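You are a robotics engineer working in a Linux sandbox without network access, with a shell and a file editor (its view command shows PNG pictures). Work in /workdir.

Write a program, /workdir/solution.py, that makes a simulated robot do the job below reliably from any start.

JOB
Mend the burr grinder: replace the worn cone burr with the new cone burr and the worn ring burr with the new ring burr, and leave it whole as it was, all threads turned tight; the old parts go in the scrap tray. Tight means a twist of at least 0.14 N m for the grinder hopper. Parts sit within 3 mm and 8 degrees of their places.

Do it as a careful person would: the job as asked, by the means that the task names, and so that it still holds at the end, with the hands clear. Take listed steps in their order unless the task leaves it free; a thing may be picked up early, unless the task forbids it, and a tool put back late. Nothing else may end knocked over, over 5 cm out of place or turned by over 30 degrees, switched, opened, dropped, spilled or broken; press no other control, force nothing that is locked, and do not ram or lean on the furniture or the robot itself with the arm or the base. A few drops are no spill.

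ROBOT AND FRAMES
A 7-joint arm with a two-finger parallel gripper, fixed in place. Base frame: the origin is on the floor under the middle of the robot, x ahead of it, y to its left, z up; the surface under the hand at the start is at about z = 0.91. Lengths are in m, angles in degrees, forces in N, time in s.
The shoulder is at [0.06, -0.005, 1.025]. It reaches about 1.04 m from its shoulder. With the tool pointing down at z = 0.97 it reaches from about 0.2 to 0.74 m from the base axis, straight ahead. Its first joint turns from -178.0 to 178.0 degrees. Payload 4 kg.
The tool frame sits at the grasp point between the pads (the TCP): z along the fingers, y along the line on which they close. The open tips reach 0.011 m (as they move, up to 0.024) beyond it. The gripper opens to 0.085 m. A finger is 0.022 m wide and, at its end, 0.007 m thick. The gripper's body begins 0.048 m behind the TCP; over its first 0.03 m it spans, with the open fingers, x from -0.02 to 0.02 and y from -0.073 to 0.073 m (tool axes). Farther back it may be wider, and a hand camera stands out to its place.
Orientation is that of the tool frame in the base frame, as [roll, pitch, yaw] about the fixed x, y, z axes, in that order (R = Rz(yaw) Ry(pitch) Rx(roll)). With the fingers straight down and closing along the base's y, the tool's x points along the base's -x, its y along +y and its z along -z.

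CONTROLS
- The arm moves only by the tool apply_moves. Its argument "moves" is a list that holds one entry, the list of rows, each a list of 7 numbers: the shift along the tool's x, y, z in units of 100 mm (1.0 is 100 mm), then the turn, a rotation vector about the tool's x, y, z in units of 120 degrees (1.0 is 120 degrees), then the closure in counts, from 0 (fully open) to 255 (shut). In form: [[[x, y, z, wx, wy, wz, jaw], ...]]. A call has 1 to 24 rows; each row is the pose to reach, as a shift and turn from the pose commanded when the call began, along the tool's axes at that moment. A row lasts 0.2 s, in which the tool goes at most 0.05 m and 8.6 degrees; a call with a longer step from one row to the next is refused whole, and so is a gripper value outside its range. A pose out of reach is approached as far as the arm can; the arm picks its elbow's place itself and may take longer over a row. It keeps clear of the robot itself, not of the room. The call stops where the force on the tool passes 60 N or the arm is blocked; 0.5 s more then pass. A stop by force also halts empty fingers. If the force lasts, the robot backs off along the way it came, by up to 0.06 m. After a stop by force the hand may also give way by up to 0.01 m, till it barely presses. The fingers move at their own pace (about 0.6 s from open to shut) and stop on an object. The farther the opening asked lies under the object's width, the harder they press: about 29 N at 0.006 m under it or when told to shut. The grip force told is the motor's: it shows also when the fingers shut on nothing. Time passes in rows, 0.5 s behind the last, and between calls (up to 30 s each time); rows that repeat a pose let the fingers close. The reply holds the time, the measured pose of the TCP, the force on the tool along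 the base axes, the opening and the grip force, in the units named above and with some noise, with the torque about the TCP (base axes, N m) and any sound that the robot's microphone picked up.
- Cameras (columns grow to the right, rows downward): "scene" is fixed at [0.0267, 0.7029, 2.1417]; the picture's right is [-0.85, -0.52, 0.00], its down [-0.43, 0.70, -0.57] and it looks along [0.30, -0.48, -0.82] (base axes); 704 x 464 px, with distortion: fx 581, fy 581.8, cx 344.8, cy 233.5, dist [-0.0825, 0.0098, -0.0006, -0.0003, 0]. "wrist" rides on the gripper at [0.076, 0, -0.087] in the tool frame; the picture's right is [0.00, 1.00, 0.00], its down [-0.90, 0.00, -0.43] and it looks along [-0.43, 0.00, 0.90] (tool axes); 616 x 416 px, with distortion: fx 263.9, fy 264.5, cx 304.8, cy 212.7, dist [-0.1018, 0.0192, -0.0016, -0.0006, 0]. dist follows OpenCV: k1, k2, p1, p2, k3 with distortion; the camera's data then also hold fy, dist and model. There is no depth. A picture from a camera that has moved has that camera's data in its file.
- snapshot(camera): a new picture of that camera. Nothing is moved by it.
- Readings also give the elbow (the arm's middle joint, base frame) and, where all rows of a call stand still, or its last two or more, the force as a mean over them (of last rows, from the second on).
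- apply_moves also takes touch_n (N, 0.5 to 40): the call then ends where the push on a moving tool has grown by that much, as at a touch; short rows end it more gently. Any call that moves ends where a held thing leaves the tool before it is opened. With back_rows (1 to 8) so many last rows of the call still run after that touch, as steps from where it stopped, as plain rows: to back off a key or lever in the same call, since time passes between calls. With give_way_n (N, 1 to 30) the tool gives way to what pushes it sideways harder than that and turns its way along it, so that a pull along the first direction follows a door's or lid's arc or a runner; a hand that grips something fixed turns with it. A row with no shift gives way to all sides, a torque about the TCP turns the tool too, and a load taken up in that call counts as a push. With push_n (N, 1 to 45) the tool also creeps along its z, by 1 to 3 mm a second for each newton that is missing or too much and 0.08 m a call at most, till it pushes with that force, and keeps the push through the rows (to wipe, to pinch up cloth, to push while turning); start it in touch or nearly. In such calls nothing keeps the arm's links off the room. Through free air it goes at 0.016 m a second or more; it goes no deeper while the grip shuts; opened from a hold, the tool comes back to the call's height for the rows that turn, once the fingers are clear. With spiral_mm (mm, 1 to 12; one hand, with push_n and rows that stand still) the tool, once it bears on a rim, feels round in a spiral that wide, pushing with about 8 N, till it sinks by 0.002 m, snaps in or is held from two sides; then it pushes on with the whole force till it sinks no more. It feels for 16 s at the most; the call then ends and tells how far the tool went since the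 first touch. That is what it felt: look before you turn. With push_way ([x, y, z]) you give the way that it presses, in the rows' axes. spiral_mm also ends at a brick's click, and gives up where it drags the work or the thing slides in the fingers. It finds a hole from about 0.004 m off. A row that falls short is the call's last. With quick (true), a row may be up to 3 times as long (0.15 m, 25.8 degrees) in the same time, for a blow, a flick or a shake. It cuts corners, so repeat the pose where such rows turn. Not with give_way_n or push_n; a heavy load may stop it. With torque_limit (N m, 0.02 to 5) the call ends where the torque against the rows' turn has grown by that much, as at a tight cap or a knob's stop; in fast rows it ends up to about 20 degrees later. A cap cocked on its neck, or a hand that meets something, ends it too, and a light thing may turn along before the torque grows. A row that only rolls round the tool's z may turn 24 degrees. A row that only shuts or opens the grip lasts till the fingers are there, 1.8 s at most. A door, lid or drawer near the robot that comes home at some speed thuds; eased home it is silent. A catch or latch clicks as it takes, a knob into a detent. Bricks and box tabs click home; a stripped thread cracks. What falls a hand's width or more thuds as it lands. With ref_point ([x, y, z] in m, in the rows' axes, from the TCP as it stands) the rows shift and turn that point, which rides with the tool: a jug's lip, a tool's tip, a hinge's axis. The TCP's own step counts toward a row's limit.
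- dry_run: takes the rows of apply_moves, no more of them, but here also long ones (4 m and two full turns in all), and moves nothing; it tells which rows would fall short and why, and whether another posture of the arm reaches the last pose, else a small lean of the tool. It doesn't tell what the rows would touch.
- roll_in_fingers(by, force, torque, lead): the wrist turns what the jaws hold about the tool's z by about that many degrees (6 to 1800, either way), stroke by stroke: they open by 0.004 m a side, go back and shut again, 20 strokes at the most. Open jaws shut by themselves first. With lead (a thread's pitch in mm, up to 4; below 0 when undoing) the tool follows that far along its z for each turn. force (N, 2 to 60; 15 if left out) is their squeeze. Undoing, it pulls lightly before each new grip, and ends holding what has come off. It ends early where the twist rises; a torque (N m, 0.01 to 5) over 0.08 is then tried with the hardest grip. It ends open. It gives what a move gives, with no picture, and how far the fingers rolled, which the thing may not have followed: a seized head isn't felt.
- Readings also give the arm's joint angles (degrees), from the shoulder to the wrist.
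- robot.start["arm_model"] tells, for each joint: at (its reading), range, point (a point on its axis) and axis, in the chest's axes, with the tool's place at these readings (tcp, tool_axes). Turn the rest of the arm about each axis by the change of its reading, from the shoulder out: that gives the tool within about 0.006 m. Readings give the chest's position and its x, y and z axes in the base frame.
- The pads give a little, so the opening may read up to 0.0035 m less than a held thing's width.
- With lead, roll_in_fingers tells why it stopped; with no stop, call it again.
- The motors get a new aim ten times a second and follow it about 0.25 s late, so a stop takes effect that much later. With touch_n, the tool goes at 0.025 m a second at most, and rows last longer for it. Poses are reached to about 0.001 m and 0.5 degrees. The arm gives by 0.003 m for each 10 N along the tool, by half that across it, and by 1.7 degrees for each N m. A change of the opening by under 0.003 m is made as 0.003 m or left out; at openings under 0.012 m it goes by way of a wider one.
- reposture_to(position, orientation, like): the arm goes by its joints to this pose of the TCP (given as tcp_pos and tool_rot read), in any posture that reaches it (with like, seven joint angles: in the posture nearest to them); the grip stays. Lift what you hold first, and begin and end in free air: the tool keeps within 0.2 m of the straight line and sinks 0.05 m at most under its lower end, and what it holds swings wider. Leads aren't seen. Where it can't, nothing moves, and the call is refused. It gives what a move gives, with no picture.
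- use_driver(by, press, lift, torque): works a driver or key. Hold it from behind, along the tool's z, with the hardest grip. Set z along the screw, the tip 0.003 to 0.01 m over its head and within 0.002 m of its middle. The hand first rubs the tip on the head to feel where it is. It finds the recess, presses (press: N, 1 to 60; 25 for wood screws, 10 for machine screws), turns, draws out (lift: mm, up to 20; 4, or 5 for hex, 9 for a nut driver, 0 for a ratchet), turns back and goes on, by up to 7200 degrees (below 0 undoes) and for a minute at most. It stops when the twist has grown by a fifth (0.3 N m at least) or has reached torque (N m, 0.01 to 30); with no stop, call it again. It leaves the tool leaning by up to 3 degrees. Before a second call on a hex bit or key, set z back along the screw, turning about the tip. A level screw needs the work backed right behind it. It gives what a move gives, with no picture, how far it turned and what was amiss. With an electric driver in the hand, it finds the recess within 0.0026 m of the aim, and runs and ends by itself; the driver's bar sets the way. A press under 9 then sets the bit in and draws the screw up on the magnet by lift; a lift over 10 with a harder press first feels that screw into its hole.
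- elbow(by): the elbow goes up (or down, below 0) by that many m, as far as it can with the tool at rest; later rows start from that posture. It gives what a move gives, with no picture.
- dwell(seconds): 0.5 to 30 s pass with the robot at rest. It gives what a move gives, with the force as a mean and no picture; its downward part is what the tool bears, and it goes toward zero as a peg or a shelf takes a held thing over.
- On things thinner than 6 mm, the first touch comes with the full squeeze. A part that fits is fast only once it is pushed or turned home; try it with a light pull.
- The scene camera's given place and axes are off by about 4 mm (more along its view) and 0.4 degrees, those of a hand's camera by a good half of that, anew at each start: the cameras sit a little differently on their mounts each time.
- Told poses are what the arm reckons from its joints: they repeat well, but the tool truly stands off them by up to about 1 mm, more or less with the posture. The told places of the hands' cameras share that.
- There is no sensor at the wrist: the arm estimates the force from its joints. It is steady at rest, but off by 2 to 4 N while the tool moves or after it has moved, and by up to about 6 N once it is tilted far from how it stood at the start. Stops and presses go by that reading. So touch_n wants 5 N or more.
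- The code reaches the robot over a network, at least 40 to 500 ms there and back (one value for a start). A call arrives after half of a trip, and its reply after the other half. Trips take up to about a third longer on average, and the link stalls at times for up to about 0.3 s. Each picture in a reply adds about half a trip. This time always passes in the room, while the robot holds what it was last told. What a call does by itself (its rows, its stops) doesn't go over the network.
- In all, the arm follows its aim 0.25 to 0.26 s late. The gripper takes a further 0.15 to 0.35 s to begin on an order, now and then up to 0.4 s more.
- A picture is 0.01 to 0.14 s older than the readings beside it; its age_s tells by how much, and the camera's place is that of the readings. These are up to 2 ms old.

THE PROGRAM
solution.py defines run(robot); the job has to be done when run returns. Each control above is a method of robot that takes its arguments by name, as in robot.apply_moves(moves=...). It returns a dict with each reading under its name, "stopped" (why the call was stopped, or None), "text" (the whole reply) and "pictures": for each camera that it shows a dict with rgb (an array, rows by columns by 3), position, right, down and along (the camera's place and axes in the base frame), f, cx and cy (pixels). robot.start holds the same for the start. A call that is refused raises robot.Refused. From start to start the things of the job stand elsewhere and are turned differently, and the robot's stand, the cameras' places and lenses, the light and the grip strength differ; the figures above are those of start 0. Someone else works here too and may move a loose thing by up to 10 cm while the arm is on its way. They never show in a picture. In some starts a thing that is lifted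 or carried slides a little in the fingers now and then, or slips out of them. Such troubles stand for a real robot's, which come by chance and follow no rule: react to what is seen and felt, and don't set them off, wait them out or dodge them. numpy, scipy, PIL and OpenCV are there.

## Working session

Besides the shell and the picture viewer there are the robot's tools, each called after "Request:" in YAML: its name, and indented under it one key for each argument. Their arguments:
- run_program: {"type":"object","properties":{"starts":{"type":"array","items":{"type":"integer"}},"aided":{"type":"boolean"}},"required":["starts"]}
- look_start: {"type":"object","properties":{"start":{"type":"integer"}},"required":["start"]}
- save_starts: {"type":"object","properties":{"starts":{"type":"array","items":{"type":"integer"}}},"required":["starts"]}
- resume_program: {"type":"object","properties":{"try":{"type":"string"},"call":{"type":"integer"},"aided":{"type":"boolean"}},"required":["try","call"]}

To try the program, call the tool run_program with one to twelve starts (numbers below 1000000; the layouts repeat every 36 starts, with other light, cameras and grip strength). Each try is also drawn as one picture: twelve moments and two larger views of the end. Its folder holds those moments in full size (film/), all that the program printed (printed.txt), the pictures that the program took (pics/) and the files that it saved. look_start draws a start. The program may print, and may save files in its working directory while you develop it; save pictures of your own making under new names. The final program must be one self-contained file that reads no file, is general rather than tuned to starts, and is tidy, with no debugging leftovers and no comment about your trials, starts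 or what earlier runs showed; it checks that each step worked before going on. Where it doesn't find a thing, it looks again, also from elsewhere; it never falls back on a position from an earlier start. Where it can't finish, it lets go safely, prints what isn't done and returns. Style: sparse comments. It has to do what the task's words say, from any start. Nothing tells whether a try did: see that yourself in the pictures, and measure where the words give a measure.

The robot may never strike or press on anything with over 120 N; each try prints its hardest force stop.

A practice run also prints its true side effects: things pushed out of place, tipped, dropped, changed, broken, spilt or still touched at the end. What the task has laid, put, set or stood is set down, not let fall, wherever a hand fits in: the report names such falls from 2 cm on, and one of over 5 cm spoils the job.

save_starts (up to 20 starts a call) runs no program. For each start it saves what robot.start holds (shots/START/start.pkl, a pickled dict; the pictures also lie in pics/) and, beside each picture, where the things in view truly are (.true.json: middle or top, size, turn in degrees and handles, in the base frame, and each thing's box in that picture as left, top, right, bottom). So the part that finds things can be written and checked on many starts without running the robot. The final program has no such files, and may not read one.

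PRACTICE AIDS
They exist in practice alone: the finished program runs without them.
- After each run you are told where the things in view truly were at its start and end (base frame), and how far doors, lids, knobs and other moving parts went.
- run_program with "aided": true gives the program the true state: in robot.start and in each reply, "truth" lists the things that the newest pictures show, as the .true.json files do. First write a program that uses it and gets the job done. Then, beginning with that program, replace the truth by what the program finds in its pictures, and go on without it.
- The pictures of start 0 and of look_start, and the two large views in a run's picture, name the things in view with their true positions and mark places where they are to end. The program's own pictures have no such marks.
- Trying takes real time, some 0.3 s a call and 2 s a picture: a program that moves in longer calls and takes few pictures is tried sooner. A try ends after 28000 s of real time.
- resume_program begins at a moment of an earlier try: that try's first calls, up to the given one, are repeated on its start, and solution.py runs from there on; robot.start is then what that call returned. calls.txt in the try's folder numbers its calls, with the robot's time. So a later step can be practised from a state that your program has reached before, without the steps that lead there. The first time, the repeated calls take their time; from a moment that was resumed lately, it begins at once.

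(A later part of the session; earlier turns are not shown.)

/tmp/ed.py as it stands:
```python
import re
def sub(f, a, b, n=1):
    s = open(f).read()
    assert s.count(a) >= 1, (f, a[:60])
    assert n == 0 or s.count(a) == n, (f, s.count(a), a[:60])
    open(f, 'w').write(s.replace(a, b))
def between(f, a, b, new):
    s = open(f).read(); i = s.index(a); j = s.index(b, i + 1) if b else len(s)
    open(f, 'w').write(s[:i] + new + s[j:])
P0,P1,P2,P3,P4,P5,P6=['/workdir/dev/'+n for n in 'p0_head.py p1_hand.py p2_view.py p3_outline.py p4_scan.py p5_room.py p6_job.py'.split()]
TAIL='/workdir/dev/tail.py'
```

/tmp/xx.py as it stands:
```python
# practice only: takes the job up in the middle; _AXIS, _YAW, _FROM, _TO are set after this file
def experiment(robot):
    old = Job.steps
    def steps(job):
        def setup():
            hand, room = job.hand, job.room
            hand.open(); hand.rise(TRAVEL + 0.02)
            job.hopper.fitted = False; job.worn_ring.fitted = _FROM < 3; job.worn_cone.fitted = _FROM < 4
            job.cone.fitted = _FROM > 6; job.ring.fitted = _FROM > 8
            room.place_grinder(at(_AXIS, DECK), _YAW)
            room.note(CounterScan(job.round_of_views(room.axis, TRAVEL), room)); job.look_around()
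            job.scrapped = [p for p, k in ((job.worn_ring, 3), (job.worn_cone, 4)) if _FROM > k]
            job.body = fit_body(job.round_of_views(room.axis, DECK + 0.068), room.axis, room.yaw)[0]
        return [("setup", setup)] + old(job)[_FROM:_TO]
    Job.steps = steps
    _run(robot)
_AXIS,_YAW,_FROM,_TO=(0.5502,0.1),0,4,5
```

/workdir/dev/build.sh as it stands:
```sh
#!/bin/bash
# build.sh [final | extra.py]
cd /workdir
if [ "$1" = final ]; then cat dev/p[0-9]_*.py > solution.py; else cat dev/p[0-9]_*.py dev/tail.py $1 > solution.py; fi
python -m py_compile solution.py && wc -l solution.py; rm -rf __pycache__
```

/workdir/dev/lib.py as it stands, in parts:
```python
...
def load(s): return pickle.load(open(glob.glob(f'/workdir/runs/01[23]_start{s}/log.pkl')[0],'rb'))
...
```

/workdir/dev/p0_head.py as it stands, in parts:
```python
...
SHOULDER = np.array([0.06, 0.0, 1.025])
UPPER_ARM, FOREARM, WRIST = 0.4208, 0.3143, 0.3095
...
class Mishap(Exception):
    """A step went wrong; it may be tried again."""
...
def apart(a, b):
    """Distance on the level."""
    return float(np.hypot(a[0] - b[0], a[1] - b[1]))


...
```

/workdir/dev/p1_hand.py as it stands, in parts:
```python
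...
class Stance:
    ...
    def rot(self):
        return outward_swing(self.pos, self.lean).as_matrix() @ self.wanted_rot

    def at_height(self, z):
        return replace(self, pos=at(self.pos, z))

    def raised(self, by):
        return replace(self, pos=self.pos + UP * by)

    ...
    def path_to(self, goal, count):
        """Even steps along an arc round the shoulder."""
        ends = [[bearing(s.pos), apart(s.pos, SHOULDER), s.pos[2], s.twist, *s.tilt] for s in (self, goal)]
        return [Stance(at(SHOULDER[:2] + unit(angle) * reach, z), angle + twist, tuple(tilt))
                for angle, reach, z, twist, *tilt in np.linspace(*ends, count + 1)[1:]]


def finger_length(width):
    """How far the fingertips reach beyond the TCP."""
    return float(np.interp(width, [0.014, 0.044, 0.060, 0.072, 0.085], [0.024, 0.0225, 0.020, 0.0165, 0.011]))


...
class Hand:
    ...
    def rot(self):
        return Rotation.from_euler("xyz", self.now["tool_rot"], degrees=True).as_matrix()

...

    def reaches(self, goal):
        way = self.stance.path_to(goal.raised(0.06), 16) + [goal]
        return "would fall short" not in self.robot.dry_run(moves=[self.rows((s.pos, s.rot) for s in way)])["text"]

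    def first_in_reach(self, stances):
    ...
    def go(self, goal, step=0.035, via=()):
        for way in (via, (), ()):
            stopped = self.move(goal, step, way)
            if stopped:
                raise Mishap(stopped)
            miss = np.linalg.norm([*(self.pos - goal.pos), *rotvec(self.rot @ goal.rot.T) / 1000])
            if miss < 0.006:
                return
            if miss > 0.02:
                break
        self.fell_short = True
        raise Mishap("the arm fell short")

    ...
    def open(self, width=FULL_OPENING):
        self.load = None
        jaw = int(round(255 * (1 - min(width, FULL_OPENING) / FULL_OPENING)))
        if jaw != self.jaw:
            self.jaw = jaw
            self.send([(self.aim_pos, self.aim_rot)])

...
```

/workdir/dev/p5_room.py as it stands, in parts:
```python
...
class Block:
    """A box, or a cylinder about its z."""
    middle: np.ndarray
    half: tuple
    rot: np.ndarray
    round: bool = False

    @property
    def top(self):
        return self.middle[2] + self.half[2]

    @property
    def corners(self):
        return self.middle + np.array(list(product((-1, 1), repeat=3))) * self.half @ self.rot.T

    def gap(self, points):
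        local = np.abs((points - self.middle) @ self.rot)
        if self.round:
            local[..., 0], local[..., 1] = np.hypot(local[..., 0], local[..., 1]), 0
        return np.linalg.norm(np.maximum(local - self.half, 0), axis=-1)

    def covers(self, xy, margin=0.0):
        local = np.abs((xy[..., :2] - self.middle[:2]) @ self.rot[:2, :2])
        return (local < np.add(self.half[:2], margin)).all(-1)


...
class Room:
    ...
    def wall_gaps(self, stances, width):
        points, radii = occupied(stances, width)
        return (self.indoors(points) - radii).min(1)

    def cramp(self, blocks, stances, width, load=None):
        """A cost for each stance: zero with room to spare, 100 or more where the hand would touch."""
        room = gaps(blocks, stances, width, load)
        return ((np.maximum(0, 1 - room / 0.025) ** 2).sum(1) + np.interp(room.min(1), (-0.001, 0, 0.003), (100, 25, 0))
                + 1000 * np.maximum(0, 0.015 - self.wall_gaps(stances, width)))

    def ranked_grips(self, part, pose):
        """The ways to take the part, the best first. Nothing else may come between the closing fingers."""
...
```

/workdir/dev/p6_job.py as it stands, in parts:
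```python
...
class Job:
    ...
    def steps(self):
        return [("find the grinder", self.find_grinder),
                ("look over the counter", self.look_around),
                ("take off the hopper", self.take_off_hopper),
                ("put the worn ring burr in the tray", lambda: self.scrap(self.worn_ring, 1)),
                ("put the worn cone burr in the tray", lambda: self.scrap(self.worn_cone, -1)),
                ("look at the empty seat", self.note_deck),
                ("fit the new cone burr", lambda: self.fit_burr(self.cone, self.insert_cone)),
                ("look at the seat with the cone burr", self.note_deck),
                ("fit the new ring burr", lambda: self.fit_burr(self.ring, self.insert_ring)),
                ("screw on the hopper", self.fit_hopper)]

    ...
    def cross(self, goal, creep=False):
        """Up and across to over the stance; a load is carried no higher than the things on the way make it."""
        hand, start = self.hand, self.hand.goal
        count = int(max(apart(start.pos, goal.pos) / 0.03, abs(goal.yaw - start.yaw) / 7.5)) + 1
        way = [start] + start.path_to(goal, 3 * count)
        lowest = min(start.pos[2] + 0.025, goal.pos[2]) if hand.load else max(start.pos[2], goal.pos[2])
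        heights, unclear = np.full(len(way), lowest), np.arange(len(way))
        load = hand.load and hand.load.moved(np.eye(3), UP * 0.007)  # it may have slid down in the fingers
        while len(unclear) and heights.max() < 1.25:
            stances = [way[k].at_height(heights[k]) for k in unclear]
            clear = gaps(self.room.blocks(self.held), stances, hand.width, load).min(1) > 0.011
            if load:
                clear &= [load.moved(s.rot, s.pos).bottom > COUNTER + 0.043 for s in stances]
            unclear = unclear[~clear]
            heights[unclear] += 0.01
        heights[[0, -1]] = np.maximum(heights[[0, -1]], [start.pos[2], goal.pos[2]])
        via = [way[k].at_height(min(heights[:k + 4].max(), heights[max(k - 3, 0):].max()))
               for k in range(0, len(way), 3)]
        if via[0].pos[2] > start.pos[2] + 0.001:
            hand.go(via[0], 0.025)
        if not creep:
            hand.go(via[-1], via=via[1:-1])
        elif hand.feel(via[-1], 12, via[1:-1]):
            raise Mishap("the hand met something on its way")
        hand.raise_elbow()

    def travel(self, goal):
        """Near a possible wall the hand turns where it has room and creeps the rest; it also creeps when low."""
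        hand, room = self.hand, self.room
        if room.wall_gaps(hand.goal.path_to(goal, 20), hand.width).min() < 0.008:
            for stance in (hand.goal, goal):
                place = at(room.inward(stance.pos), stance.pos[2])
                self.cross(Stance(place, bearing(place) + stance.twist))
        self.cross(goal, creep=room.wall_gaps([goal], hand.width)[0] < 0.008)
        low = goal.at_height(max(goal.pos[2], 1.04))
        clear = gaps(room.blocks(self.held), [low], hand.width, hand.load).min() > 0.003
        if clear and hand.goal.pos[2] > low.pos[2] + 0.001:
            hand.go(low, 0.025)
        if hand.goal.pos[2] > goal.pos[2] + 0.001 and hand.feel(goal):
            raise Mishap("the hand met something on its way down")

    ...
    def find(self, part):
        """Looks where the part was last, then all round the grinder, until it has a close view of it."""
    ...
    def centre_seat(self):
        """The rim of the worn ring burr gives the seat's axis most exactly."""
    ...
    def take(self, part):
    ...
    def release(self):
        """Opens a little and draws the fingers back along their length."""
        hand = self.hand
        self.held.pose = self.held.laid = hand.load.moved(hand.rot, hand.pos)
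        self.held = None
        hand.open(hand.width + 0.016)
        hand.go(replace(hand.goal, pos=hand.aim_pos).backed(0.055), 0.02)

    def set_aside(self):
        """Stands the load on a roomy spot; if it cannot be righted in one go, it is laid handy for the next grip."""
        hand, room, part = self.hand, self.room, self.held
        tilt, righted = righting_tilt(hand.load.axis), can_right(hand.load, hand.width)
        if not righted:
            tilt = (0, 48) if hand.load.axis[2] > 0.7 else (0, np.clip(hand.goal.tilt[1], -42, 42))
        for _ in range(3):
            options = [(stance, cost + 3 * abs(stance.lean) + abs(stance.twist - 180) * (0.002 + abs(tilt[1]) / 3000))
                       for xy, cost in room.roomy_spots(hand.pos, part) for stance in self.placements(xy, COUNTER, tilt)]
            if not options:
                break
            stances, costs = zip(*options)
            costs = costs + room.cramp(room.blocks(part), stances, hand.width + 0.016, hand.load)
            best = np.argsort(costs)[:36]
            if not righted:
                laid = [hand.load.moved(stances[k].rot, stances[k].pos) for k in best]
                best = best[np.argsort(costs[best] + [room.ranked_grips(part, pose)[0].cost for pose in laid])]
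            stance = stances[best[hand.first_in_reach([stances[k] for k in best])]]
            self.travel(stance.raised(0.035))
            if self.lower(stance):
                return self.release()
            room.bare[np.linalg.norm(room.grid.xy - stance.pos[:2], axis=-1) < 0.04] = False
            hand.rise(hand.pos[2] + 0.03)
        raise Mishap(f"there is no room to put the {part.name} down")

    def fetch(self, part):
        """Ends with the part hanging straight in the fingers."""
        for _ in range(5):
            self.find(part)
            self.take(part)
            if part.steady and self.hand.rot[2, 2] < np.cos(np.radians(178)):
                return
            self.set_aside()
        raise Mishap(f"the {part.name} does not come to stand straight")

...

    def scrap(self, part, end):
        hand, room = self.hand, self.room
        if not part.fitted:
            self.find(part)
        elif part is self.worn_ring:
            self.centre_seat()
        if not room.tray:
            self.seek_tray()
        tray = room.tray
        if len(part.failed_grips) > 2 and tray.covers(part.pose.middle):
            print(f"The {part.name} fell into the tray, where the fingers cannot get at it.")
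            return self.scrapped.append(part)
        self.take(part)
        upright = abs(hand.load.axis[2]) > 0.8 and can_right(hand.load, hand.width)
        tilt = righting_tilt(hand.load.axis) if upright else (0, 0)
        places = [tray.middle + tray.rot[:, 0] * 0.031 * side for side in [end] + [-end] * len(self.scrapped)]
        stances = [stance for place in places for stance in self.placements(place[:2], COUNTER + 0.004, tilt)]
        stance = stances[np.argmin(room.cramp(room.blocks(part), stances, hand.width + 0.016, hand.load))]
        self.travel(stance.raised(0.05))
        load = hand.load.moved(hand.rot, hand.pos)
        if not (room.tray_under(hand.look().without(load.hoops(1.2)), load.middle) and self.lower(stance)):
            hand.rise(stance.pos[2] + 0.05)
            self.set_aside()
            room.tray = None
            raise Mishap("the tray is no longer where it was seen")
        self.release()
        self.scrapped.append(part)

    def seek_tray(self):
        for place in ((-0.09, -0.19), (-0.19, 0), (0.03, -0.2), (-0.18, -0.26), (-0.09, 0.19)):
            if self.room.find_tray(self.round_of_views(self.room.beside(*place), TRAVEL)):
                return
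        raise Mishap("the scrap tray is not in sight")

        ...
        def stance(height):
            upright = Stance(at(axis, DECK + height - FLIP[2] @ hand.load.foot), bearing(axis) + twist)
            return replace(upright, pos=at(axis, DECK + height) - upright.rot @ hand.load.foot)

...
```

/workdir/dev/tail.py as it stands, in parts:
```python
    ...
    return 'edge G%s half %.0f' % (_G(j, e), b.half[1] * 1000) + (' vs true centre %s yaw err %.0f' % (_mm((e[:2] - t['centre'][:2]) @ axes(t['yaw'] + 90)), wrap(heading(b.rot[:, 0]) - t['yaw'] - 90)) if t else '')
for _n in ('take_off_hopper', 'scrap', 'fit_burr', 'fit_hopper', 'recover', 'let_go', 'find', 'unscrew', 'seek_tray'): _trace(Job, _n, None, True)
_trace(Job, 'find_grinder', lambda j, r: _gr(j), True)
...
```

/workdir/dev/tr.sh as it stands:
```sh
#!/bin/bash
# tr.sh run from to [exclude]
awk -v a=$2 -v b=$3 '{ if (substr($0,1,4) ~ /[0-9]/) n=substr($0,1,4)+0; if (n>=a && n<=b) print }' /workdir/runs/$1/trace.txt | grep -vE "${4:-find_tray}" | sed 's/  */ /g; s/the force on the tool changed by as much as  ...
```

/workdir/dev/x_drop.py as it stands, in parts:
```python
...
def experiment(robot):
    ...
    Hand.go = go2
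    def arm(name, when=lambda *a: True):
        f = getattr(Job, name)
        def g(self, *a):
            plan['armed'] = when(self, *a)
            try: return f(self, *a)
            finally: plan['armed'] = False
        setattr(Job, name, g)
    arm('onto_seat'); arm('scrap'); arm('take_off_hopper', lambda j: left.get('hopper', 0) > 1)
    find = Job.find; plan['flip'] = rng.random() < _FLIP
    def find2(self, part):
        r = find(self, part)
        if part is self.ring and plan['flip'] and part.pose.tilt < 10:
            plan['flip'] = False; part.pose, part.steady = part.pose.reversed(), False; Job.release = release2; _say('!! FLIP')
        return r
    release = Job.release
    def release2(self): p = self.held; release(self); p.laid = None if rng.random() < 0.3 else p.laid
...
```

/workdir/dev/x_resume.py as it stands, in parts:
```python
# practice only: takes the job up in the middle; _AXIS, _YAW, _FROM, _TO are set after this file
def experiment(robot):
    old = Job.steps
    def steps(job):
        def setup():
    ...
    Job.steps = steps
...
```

```bash
cd /workdir; grep -E "^(89|117|120|189) " runs/030_start{88,89,94}/calls.txt; grep -h "centre_seat" runs/030_start{88,89,94}/trace.txt; python - <<'E'
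s=open('/workdir/dev/x_resume.py').read()
s=s.replace("    old = Job.steps\n","    old = Job.steps\n    _AXIS, _YAW, _FROM, _TO = _SET[min(_SET, key=lambda c: abs(c - robot.start['clock']))]\n")
open('/workdir/dev/x_resume.py','w').write(s)
E
cat > dev/res.sh <<'E'
#!/bin/bash
# res.sh "{clock: ((x,y),yaw,from,to)}"
cd /workdir; (cat dev/x_resume.py; echo "_SET=$1") > /tmp/xx.py; dev/build.sh /tmp/xx.py
E
dev/res.sh "{299.9:((0.4502,0.1),0,4,5), 277.6:((0.5002,0.0),0,4,5), 228.3:((0.4502,0.1),0,3,4), 433.4:((0.4502,0.1),0,5,7)}"
```

```text
runs/030_start88/calls.txt:89 237.6 s apply_moves
runs/030_start88/calls.txt:117 299.9 s apply_moves
runs/030_start88/calls.txt:120 304.9 s snapshot
runs/030_start88/calls.txt:189 464.7 s dry_run
runs/030_start89/calls.txt:89 217.0 s apply_moves
runs/030_start89/calls.txt:117 272.5 s apply_moves
runs/030_start89/calls.txt:120 277.6 s apply_moves
runs/030_start89/calls.txt:189 377.3 s apply_moves
runs/030_start94/calls.txt:89 228.3 s apply_moves
runs/030_start94/calls.txt:117 284.0 s apply_moves
runs/030_start94/calls.txt:120 291.0 s elbow
runs/030_start94/calls.txt:189 433.4 s apply_moves
  76  212.3   centre_seat: [449.9, 100.0] yaw 0.4 err [-0.6, 0.0] 0.4
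  79  200.1   centre_seat: [500.2, 0.4] yaw -0.2 err [0.7, 0.4] -0.2
  79  206.6   centre_seat: [450.0, 100.0] yaw -0.2 err [-0.5, -0.0] -0.2
1967 solution.py
```

Request:
resume_program:
  try: "030_start89"
  call: 120
  aided: true

```text
start 89: the program ran to its end; ended at 410 s after 66 calls; force stops 0; side effects: none; picture: runs/034_start89/film.png
truly, at the start (base frame, m): new cone burr middle [0.581, 0.135, 0.932], turned 61.0 degrees; new ring burr middle [0.335, 0.116, 0.923], turned -157.0 degrees; grinder hopper middle [0.5, 0.0, 1.099], turned -90.0 degrees; scrap tray top [0.435, -0.18, 0.914], turned -97.0 degrees; burr grinder middle [0.488, 0.0, 0.994], turned -90.0 degrees; scrap tray middle [0.435, -0.18, 0.924], turned -97.0 degrees; spares pad middle [0.43, 0.2, 0.912], turned -90.0 degrees; grinder leaflet middle [0.727, -0.125, 1.043], turned -92.0 degrees
truly, at the end (base frame, m): new cone burr middle [0.581, 0.135, 0.932], turned 61.0 degrees; new ring burr middle [0.335, 0.116, 0.923], turned -157.0 degrees; grinder hopper middle [0.449, 0.118, 0.949], turned 179.0 degrees; worn cone burr middle [0.43, -0.218, 0.924], turned -5.0 degrees; worn ring burr middle [0.437, -0.15, 0.927], turned -174.0 degrees; scrap tray top [0.435, -0.18, 0.914], turned -97.0 degrees; scrap tray middle [0.435, -0.18, 0.924], turned -97.0 degrees; burr grinder middle [0.487, 0.0, 0.994], turned -90.0 degrees; grinder leaflet middle [0.727, -0.125, 1.043], turned -92.0 degrees; spares pad middle [0.43, 0.2, 0.912], turned -90.0 degrees
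The grinder is mended.
66 calls
```

Request:
resume_program:
  try: "030_start94"
  call: 89
  aided: true

```text
start 94: the program ran to its end; ended at 341 s after 60 calls; force stops 0; side effects: none; picture: runs/035_start94/film.png
truly, at the start (base frame, m): new cone burr middle [0.325, 0.154, 0.932], turned -102.0 degrees; new ring burr middle [0.275, 0.342, 0.923], turned -25.0 degrees; grinder hopper middle [0.45, 0.1, 1.099], turned -90.0 degrees; scrap tray top [0.356, -0.089, 0.914], turned -62.0 degrees; burr grinder middle [0.438, 0.1, 0.994], turned -90.0 degrees; scrap tray middle [0.356, -0.089, 0.924], turned -62.0 degrees; grinder leaflet middle [0.641, 0.131, 1.043], turned -93.0 degrees
truly, at the end (base frame, m): new cone burr middle [0.325, 0.154, 0.932], turned -102.0 degrees; new ring burr middle [0.275, 0.342, 0.923], turned -25.0 degrees; grinder hopper middle [0.4, -0.005, 0.949], turned 43.0 degrees; worn cone burr middle [0.45, 0.1, 1.082], turned -90.0 degrees; worn ring burr middle [0.332, -0.071, 0.927], turned 174.0 degrees; scrap tray top [0.347, -0.096, 0.914], turned -58.0 degrees; scrap tray middle [0.347, -0.096, 0.924], turned -58.0 degrees; burr grinder middle [0.438, 0.1, 0.994], turned -90.0 degrees; grinder leaflet middle [0.641, 0.131, 1.043], turned -93.0 degrees; spares pad middle [0.38, 0.3, 0.912], turned -90.0 degrees
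The grinder is mended.
60 calls
```

Request:
resume_program:
  try: "030_start94"
  call: 189
  aided: true

```text
start 94: the program ran to its end; ended at 665 s after 112 calls; force stops 0; side effects: none; picture: runs/036_start94/film.png
truly, at the start (base frame, m): new cone burr middle [0.325, 0.154, 0.932], turned -102.0 degrees; new ring burr middle [0.275, 0.342, 0.923], turned -25.0 degrees; grinder hopper middle [0.45, 0.1, 1.099], turned -90.0 degrees; scrap tray top [0.356, -0.089, 0.914], turned -62.0 degrees; burr grinder middle [0.438, 0.1, 0.994], turned -90.0 degrees; scrap tray middle [0.356, -0.089, 0.924], turned -62.0 degrees; grinder leaflet middle [0.641, 0.131, 1.043], turned -93.0 degrees
truly, at the end (base frame, m): new cone burr middle [0.285, 0.193, 0.92], turned 95.0 degrees; new ring burr middle [0.275, 0.342, 0.923], turned -25.0 degrees; grinder hopper middle [0.385, 0.009, 0.949], turned 18.0 degrees; worn cone burr middle [0.411, -0.078, 0.936], turned -155.0 degrees; spares pad middle [0.38, 0.3, 0.912], turned -90.0 degrees; burr grinder middle [0.437, 0.1, 0.994], turned -90.0 degrees; scrap tray middle [0.381, -0.084, 0.924], turned 12.0 degrees; grinder leaflet middle [0.641, 0.131, 1.043], turned -93.0 degrees
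Could not withdraw: stopped in row 2: the arm was blocked (upper arm on something outside); the commanded pose is now the measured one.
Stopped because stopped in row 2: the arm was blocked; the commanded pose is now the measured one. Not done: fit the new cone burr.
112 calls !! Mishap in cross: stopped in row 14: the arm was blocked (upper arm on something outside|!! Mishap in cross: stopped in row 3: the arm was blocked (upper arm on something outside)|!! Mishap in cross: stopped in row 2: the arm was blocked; the commanded pose is now the m|!! Mishap in cross: stopped in row 3: the arm was blocked (upper arm on something outside)|!! Mishap in cross: stopped in row 3: the arm was blocked (upper arm on something outside)|!! Mishap in cross: stopped in row 2: the arm
```

Request:
resume_program:
  try: "030_start88"
  call: 117
  aided: true

```text
start 88: the program ran to its end; ended at 574 s after 121 calls; force stops 0; side effects: worn cone was dropped, not set down; picture: runs/037_start88/film.png
truly, at the start (base frame, m): new cone burr middle [0.324, 0.22, 0.935], turned -105.0 degrees; new ring burr middle [0.444, 0.29, 0.926], turned 31.0 degrees; grinder hopper middle [0.45, 0.1, 1.099], turned -90.0 degrees; scrap tray top [0.394, -0.107, 0.914], turned -95.0 degrees; grinder leaflet middle [0.635, -0.004, 1.043], turned -89.0 degrees; scrap tray middle [0.394, -0.107, 0.924], turned -95.0 degrees; burr grinder middle [0.438, 0.1, 0.994], turned -90.0 degrees; spares pad middle [0.407, 0.234, 0.912], turned -89.0 degrees
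truly, at the end (base frame, m): new cone burr middle [0.324, 0.22, 0.935], turned -105.0 degrees; new ring burr middle [0.444, 0.29, 0.926], turned 31.0 degrees; grinder hopper middle [0.336, 0.311, 0.949], turned 125.0 degrees; worn cone burr middle [0.435, -0.097, 0.924], turned 153.0 degrees; worn ring burr middle [0.391, -0.076, 0.927], turned 148.0 degrees; scrap tray top [0.396, -0.106, 0.914], turned -94.0 degrees; scrap tray middle [0.396, -0.106, 0.924], turned -94.0 degrees; burr grinder middle [0.438, 0.1, 0.994], turned -90.0 degrees; grinder leaflet middle [0.635, -0.004, 1.043], turned -89.0 degrees; spares pad middle [0.407, 0.234, 0.912], turned -89.0 degrees
The worn cone burr fell into the tray, where the fingers cannot get at it.
The grinder is mended.
121 calls !! Mishap in take: the hand met something beside the worn cone burr|!! Mishap in take: the hand met something beside the worn cone burr|!! Mishap in take: the hand met something beside the worn cone burr
```

```bash
cd /workdir; dev/tr.sh 036_start94 42 112 'find_tray' 220 | head -70; python - <<'E'
import pickle,numpy as np
R=pickle.load(open('/workdir/runs/036_start94/rec.pkl','rb'))
for i,(n,kw,r) in enumerate(R):
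    if i>55 and i<100 and 'joint angles' in r and n!='snapshot': print(i,n,r['joint angles'],r['elbow'],r['tcp_pos'],(r['stopped'] or '')[:60])
E
```

```text
 44 523.4 cross: G[0.5, 0.0] z1170.1 twist 45  w85.3 wall 122 j1 44 j3 41
 51 533.1 note_deck: 
 51 533.1 fit_burr new cone burr 
 51 533.1 find new cone burr
 52 535.4 cross: G[-112.9, 47.0] z1170.1 twist 315  w85.3 wall 237 j1 21 j3 -6
 59 545.0 survey: at G[-111.9, 47.5] z1170 
 hopper [385.9, 8.9, 949.0] tilt 180>-180 sc 1.76 err [0.9, -0.1, 0.0] true tilt 180 yaw 18.0
 new cone burr [337.5, 146.8, 920.2] tilt 97>-28 sc 0.73 err [0.5, -0.2, 0.2] true tilt 98 yaw -30.0
 60 556.7 cross: G[-113.1, 47.1] z1169.7 twist 45  w85.3 wall 230 j1 22 j3 -6
 68 567.6 survey: at G[-112.7, 47.2] z1105 
 new cone burr [337.1, 147.1, 920.2] tilt 97>-27 sc 0.80 err [0.1, 0.1, 0.2] true tilt 98 yaw -30.0
 68 567.6 take new cone burr
 72 589.1 cross: G[-176.8, 79.9] z1105.2 twist 112 tilt [0.0, 42.0] w47.9 wall 68 j1 -8 j3 -78
 76 599.2 take: G[-136.8, 59.4] z936.3 twist 121 tilt [0, 42] w27.7 lean 0.0 load [-5.4, 0.0, 13.2]
 76 599.2 set_aside
 79 607.8 . {} row 14: the arm was blocked (upper arm on something outside); th [291.1, 170.4, 993.3] 
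 79 607.8 !! Mishap in cross: stopped in row 14: the arm was blocked (upper arm on something outside); the commanded pose is now the measured one
 79 607.8 recover
 79 607.8 set_aside
 82 613.0 . {} row 3: the arm was blocked (upper arm on something outside); the [292.0, 167.7, 993.9] 
 82 613.0 !! Mishap in cross: stopped in row 3: the arm was blocked (upper arm on something outside); the commanded pose is now the measured one
 82 613.0 recover
 82 613.0 set_aside
 85 618.0 . {} row 2: the arm was blocked; the commanded pose is now the measur [293.5, 165.4, 996.4] 
 85 618.0 !! Mishap in cross: stopped in row 2: the arm was blocked; the commanded pose is now the measured one
 85 618.0 recover
 85 618.0 set_aside
 88 623.2 . {} row 3: the arm was blocked (upper arm on something outside); the [292.9, 164.7, 995.6] 
 88 623.2 !! Mishap in cross: stopped in row 3: the arm was blocked (upper arm on something outside); the commanded pose is now the measured one
 88 623.2 recover
 88 623.2 set_aside
 90 626.7 . {} row 3: the arm was blocked (upper arm on something outside); the [291.9, 164.1, 988.9] 
 90 626.7 !! Mishap in cross: stopped in row 3: the arm was blocked (upper arm on something outside); the commanded pose is now the measured one
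 90 626.7 recover
 90 626.7 set_aside
 93 631.8 . {} row 2: the arm was blocked (upper arm on something outside); the [293.6, 158.9, 995.4] 
 93 631.8 !! Mishap in cross: stopped in row 2: the arm was blocked (upper arm on something outside); the commanded pose is now the measured one
 93 631.8 recover
 93 631.8 set_aside
 96 637.0 . {} row 3: the arm was blocked (upper arm on something outside); the [294.3, 157.9, 994.1] 
 96 637.0 !! Mishap in cross: stopped in row 3: the arm was blocked (upper arm on something outside); the commanded pose is now the measured one
 96 637.0 recover
 96 637.0 set_aside
 99 641.9 . {} row 2: the arm was blocked (upper arm on something outside); the [293.1, 158.3, 995.7] 
 99 641.9 !! Mishap in cross: stopped in row 2: the arm was blocked (upper arm on something outside); the commanded pose is now the measured one
 99 641.9 recover
 99 641.9 set_aside
 102 646.9 . {} row 3: the arm was blocked (upper arm on something outside); the [291.9, 159.5, 995.4] 
 102 646.9 !! Mishap in cross: stopped in row 3: the arm was blocked (upper arm on something outside); the commanded pose is now the measured one
 102 646.9 recover
 102 646.9 set_aside
 104 650.9 . {} row 3: the arm was blocked (upper arm on something outside); the [290.3, 161.3, 991.2] 
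 104 650.9 !! Mishap in cross: stopped in row 3: the arm was blocked (upper arm on something outside); the commanded pose is now the measured one
 104 650.9 recover
 104 650.9 set_aside
 106 655.0 . {} row 3: the arm was blocked (upper arm on something outside); the [288.7, 164.7, 986.5] 
 106 655.0 !! Mishap in cross: stopped in row 3: the arm was blocked (upper arm on something outside); the commanded pose is now the measured one
 106 655.0 recover
 106 655.0 set_aside
 109 659.9 . {} row 2: the arm was blocked; the commanded pose is now the measur [288.2, 167.1, 985.6] 
 109 659.9 !! Mishap in cross: stopped in row 2: the arm was blocked; the commanded pose is now the measured one
 109 659.9 let_go
 110 663.0 . {'touch_n': 6} row 13: the force on the tool changed by as much as was asked; t [288.7, 167.2, 936.6] 
 112 665.3 . {} row 2: the arm was blocked (upper arm on something outside); the [287.4, 161.2, 946.2] 
 112 665.3 !! Mishap in let_go: stopped in row 2: the arm was blocked (upper arm on something outside); the commanded pose is now the measured one
56 apply_moves [21.6, 0.6, -6.0, 83.3, 0.0, 96.3, -44.8] [0.0659, -0.004, 1.446] [0.3385, 0.1476, 1.1697] 
58 apply_moves [21.7, 0.3, -6.1, 83.6, 0.1, 95.9, -135.0] [0.063, -0.0039, 1.4459] [0.3383, 0.1475, 1.1699] 
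60 apply_moves [21.7, 0.2, -6.1, 83.7, 0.1, 95.9, -134.8] [0.062, -0.005, 1.4461] [0.3371, 0.1471, 1.1697] 
61 apply_moves [21.3, 0.4, -6.4, 95.4, 0.1, 84.3, -134.7] [0.064, -0.0039, 1.446] [0.338, 0.1466, 1.1046] 
63 apply_moves [20.4, 0.4, -7.3, 95.3, 0.1, 84.3, -44.7] [0.064, -0.0039, 1.446] [0.3376, 0.1471, 1.1046] 
65 apply_moves [19.6, 0.3, -8.3, 95.3, 0.2, 84.3, 45.1] [0.0629, -0.0051, 1.4462] [0.3375, 0.1471, 1.1049] 
67 apply_moves [18.7, 0.4, -9.1, 95.3, 0.0, 84.3, 135.2] [0.0629, -0.0051, 1.4462] [0.3375, 0.1472, 1.105] 
70 apply_moves [18.7, 0.4, -9.1, 95.3, 0.0, 84.3, 135.0] [0.0641, -0.0051, 1.4459] [0.3376, 0.1472, 1.105] 
71 apply_moves [-6.3, -33.0, -34.8, 120.5, -8.3, 54.9, -17.2] [-0.172, 0.0191, 1.3761] [0.2859, 0.1747, 1.1048] 
72 apply_moves [-7.8, -10.8, -77.5, 111.3, 31.8, 78.5, -105.1] [-0.025, 0.0009, 1.4369] [0.2734, 0.1799, 1.1052] 
73 apply_moves [18.8, 10.9, -72.8, 120.2, 45.6, 85.7, -136.6] [0.1331, 0.0139, 1.439] [0.2731, 0.1802, 1.0399] 
74 apply_moves [29.4, 19.3, -66.7, 126.2, 50.3, 83.3, -150.0] [0.1809, 0.0569, 1.4241] [0.2729, 0.1806, 0.9875] 
75 apply_moves [26.6, 26.2, -62.1, 133.3, 61.2, 77.1, -156.9] [0.2249, 0.073, 1.4051] [0.3135, 0.1594, 0.9362] 
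76 apply_moves [26.6, 26.1, -62.1, 133.3, 61.2, 77.1, -156.9] [0.2249, 0.073, 1.4051] [0.3134, 0.1594, 0.9363] 
78 apply_moves [16.3, 16.2, -68.8, 127.7, 54.1, 78.1, -141.7] [0.17, 0.0222, 1.4309] [0.3133, 0.159, 0.9922] 
79 apply_moves [86.8, -33.1, 48.8, 141.4, 18.3, 30.2, 8.4] [0.0551, -0.226, 1.38] [0.2911, 0.1704, 0.9933] stopped in row 14: the arm was blocked (upper arm on somethi
81 apply_moves [86.1, -33.6, 47.3, 140.3, 17.9, 32.0, 8.1] [0.052, -0.2291, 1.378] [0.291, 0.1702, 1.0005] 
82 apply_moves [86.6, -32.8, 51.1, 140.3, 14.1, 31.5, 18.4] [0.0539, -0.2241, 1.381] [0.292, 0.1677, 0.9939] stopped in row 3: the arm was blocked (upper arm on somethin
84 apply_moves [85.9, -33.2, 49.7, 139.4, 13.8, 33.0, 18.1] [0.051, -0.2261, 1.3802] [0.2922, 0.1678, 0.9999] 
85 apply_moves [86.0, -32.7, 53.2, 139.1, 9.9, 33.0, 28.0] [0.0529, -0.2231, 1.382] [0.2935, 0.1654, 0.9964] stopped in row 2: the arm was blocked; the commanded pose is
87 apply_moves [85.7, -32.8, 52.4, 138.6, 9.8, 33.8, 27.8] [0.0511, -0.224, 1.381] [0.2938, 0.1656, 1.0] 
88 apply_moves [87.7, -33.5, 56.4, 138.5, 8.0, 34.0, 35.3] [0.0589, -0.2281, 1.3792] [0.2929, 0.1647, 0.9956] stopped in row 3: the arm was blocked (upper arm on somethin
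90 apply_moves [91.4, -34.8, 60.6, 138.1, 9.0, 35.0, 39.2] [0.0749, -0.235, 1.373] [0.2919, 0.1641, 0.9889] stopped in row 3: the arm was blocked (upper arm on somethin
92 apply_moves [90.1, -34.9, 58.2, 136.7, 8.5, 37.2, 38.8] [0.069, -0.236, 1.373] [0.2922, 0.1651, 0.9989] 
93 apply_moves [89.5, -33.5, 60.4, 136.2, 5.9, 37.9, 44.0] [0.067, -0.2281, 1.379] [0.2936, 0.1589, 0.9954] stopped in row 2: the arm was blocked (upper arm on somethin
95 apply_moves [88.9, -33.6, 59.4, 135.6, 5.7, 38.8, 43.7] [0.0641, -0.228, 1.3781] [0.2934, 0.1591, 0.9998] 
96 apply_moves [90.8, -33.4, 63.4, 135.4, 3.8, 39.1, 50.8] [0.072, -0.2269, 1.3791] [0.2943, 0.1579, 0.9941] stopped in row 3: the arm was blocked (upper arm on somethin
98 apply_moves [89.9, -33.4, 62.1, 134.6, 3.6, 40.4, 50.3] [0.0689, -0.227, 1.3789] [0.2936, 0.158, 0.9999] 
99 apply_moves [91.9, -33.5, 65.5, 134.5, 2.1, 40.5, 56.2] [0.0759, -0.2269, 1.3789] [0.2931, 0.1583, 0.9957] stopped in row 2: the arm was blocked (upper arm on somethin
```

View /workdir/runs/036_start94/film.png

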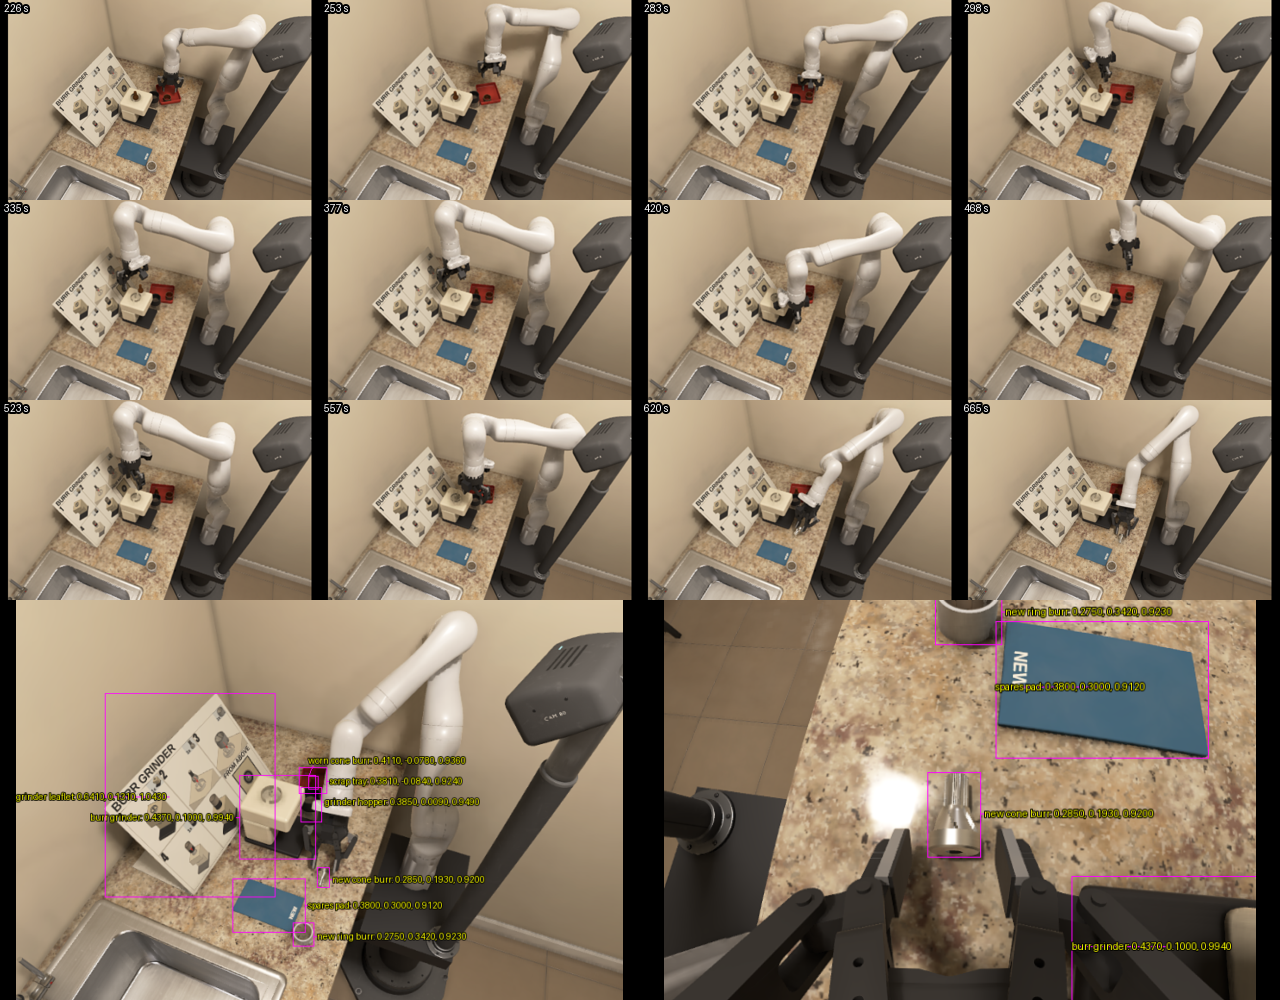

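```bash
cd /workdir; cat > /tmp/e.py <<'E'
exec(open('/tmp/ed.py').read())
sub(P1,'''    def at_height(self, z):''','''    @property
    def wrist_reach(self):
        return apart(self.pos - WRIST * self.rot[:, 2], SHOULDER)

    def at_height(self, z):''')
sub(P1,'''

def finger_length(width):''','''
    def way_to(self, goal, fine=1):
        """A path from this stance on. A wrist that swung past the base would throw the elbow out, so it stands up."""
        stops, way = [self, goal], [self]
        if min(stance.wrist_reach for stance in self.path_to(goal, 12)) < 0.2:
            stops[1:1] = [replace(stop, tilt=(0, 0)) for stop in stops]
        for a, b in zip(stops, stops[1:]):
            turn = np.linalg.norm([b.yaw - a.yaw, *np.subtract(b.tilt, a.tilt)])
            way += a.path_to(b, fine * (int(max(apart(a.pos, b.pos) / 0.03, turn / 7.5)) + 1))
        return way


def finger_length(width):''')
between(P1,'    def reaches(self, goal):','        return "would','''    def reaches(self, goal):
        way = self.stance.way_to(goal.raised(0.06))
        way = [way[k] for k in np.linspace(1, len(way) - 1, 20).astype(int)] + [goal]
''')
sub(P1,'''            if stopped:
                raise Mishap(stopped)
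''','''            if stopped:
                self.fell_short = "blocked" in stopped
                raise Mishap(stopped)
''')
sub(P6,'''        count = int(max(apart(start.pos, goal.pos) / 0.03, abs(goal.yaw - start.yaw) / 7.5)) + 1
        way = [start] + start.path_to(goal, 3 * count)
''','''        way = start.way_to(goal, 3)
''')
sub(P6,'hand.goal.path_to(goal, 20)','hand.goal.way_to(goal)')
sub(P5,'''                + 1000 * np.maximum(0, 0.015 - self.wall_gaps(stances, width)))''','''                + 1000 * np.maximum(0, 0.015 - self.wall_gaps(stances, width))
                + [300 * max(0, 0.2 - stance.wrist_reach) for stance in stances])''')
sub(P6,'lambda: self.scrap(self.worn_ring, 1))','lambda: self.scrap(self.worn_ring))')
sub(P6,'lambda: self.scrap(self.worn_cone, -1))','lambda: self.scrap(self.worn_cone, self.worn_ring))')
between(P6,'    def scrap(self, part, end):','        upright = abs(','''    def scrap(self, *parts):
        for part in parts:
            if part not in self.scrapped:
                self.put_in_tray(part)
                self.scrapped.append(part)

    def put_in_tray(self, part):
        hand, room = self.hand, self.room
        if not part.fitted:
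            self.get_at(part)
        elif part is self.worn_ring:
            self.centre_seat()
        if not room.tray:
            self.seek_tray()
        tray = room.tray
        if len(part.failed_grips) > 4 and tray.covers(part.pose.middle):
            print(f"The {part.name} fell into the tray, where the fingers cannot get at it.")
            return
        self.take(part)
''')
sub(P6,'for side in [end] + [-end] * len(self.scrapped)]','for side in (1, -1)]')
sub(P6,'''        self.release()
        self.scrapped.append(part)
''','''        self.release()
''')
sub(P6,'''    def fetch(self, part):
        """Ends with the part hanging straight in the fingers."""
        for _ in range(5):
            self.find(part)
''','''    def get_at(self, part):
        """Finds the part. If grips have failed, a loose neighbour that bars the fingers is moved away."""
        room, pose = self.room, self.find(part)
        near = [other for other in room.parts if other is not part and other.pose and not other.fitted
                and apart(other.pose.middle, pose.middle) < other.shape.radius + 0.04]
        if near and part.failed_grips and room.ranked_grips(part, pose)[0].cost > 60:
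            self.scrapped = [other for other in self.scrapped if other is not near[0]]
            self.find(near[0])
            self.take(near[0])
            self.set_aside()
            self.find(part)

    def fetch(self, part):
        """Ends with the part hanging straight in the fingers."""
        for _ in range(5):
            self.get_at(part)
''')
sub(TAIL,"'take_off_hopper', 'scrap',","'take_off_hopper', 'put_in_tray',")
sub('/workdir/dev/x_drop.py',"arm('scrap')","arm('put_in_tray')")
E
python /tmp/e.py; dev/res.sh "{299.9:((0.4502,0.1),0,4,5), 277.6:((0.5002,0.0),0,4,5), 228.3:((0.4502,0.1),0,3,4), 433.4:((0.4502,0.1),0,5,7)}"
```

```text
2000 solution.py
```

Request:
resume_program:
  try: "030_start94"
  call: 189
  aided: true

```text
start 94: the program ran to its end; ended at 818 s after 181 calls; force stops 0; side effects: none; picture: runs/038_start94/film.png
truly, at the start (base frame, m): new cone burr middle [0.325, 0.154, 0.932], turned -102.0 degrees; new ring burr middle [0.275, 0.342, 0.923], turned -25.0 degrees; grinder hopper middle [0.45, 0.1, 1.099], turned -90.0 degrees; scrap tray top [0.356, -0.089, 0.914], turned -62.0 degrees; burr grinder middle [0.438, 0.1, 0.994], turned -90.0 degrees; scrap tray middle [0.356, -0.089, 0.924], turned -62.0 degrees; grinder leaflet middle [0.641, 0.131, 1.043], turned -93.0 degrees
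truly, at the end (base frame, m): new cone burr middle [0.45, 0.1, 1.082], turned -30.0 degrees; new ring burr middle [0.275, 0.342, 0.923], turned -25.0 degrees; grinder hopper middle [0.385, 0.009, 0.949], turned 18.0 degrees; worn cone burr middle [0.411, -0.078, 0.936], turned -155.0 degrees; worn ring burr middle [0.333, -0.078, 0.927], turned -111.0 degrees; scrap tray top [0.381, -0.084, 0.914], turned 12.0 degrees; burr grinder middle [0.438, 0.1, 0.994], turned -90.0 degrees; grinder leaflet middle [0.641, 0.131, 1.043], turned -93.0 degrees; scrap tray middle [0.381, -0.084, 0.924], turned 12.0 degrees; spares pad middle [0.38, 0.3, 0.912], turned -90.0 degrees
The grinder is mended.
181 calls !! Mishap in cross: a part slipped out of the fingers|!! Mishap in cross: a part slipped out of the fingers
```

Request:
resume_program:
  try: "030_start88"
  call: 117
  aided: true

```text
start 88: the program ran to its end; ended at 1118 s after 352 calls; force stops 0; side effects: none; picture: runs/039_start88/film.png
truly, at the start (base frame, m): new cone burr middle [0.324, 0.22, 0.935], turned -105.0 degrees; new ring burr middle [0.444, 0.29, 0.926], turned 31.0 degrees; grinder hopper middle [0.45, 0.1, 1.099], turned -90.0 degrees; scrap tray top [0.394, -0.107, 0.914], turned -95.0 degrees; grinder leaflet middle [0.635, -0.004, 1.043], turned -89.0 degrees; scrap tray middle [0.394, -0.107, 0.924], turned -95.0 degrees; burr grinder middle [0.438, 0.1, 0.994], turned -90.0 degrees; spares pad middle [0.407, 0.234, 0.912], turned -89.0 degrees
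truly, at the end (base frame, m): new cone burr middle [0.324, 0.22, 0.935], turned -105.0 degrees; new ring burr middle [0.444, 0.29, 0.926], turned 31.0 degrees; grinder hopper middle [0.336, 0.311, 0.949], turned 125.0 degrees; worn cone burr middle [0.446, -0.174, 0.924], turned -94.0 degrees; worn ring burr middle [0.234, -0.198, 0.923], turned 160.0 degrees; scrap tray top [0.475, -0.217, 0.914], turned -102.0 degrees; scrap tray middle [0.475, -0.217, 0.924], turned -102.0 degrees; grinder leaflet middle [0.663, -0.009, 1.043], turned -85.0 degrees; burr grinder middle [0.433, 0.112, 0.994], turned -97.0 degrees
Stopped because the hand met something beside the worn cone burr. Not done: put the worn cone burr in the tray.
352 calls !! Mishap in take: the hand met something beside the worn cone burr|!! MOVED scrap tray [0.395, -0.106, 0.924] -94.0 -> [0.388, -0.106, 0.924] -94.0|!! MOVED scrap tray [0.388, -0.106, 0.924] -94.0 -> [0.388, -0.106, 0.979] -94.0|!! MOVED scrap tray [0.388, -0.106, 0.979] -94.0 -> [0.473, -0.088, 0.979] 61.0|!! MOVED scrap tray [0.473, -0.088, 0.979] 61.0 -> [0.438, -0.05, 0.98] 125.0|!! MOVED scrap tray [0.438, -0.05, 0.98] 125.0 -> [0.432, -0.04, 0.98] 128.0|!! MOVED burr grinder [0.437, 0.1,
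```

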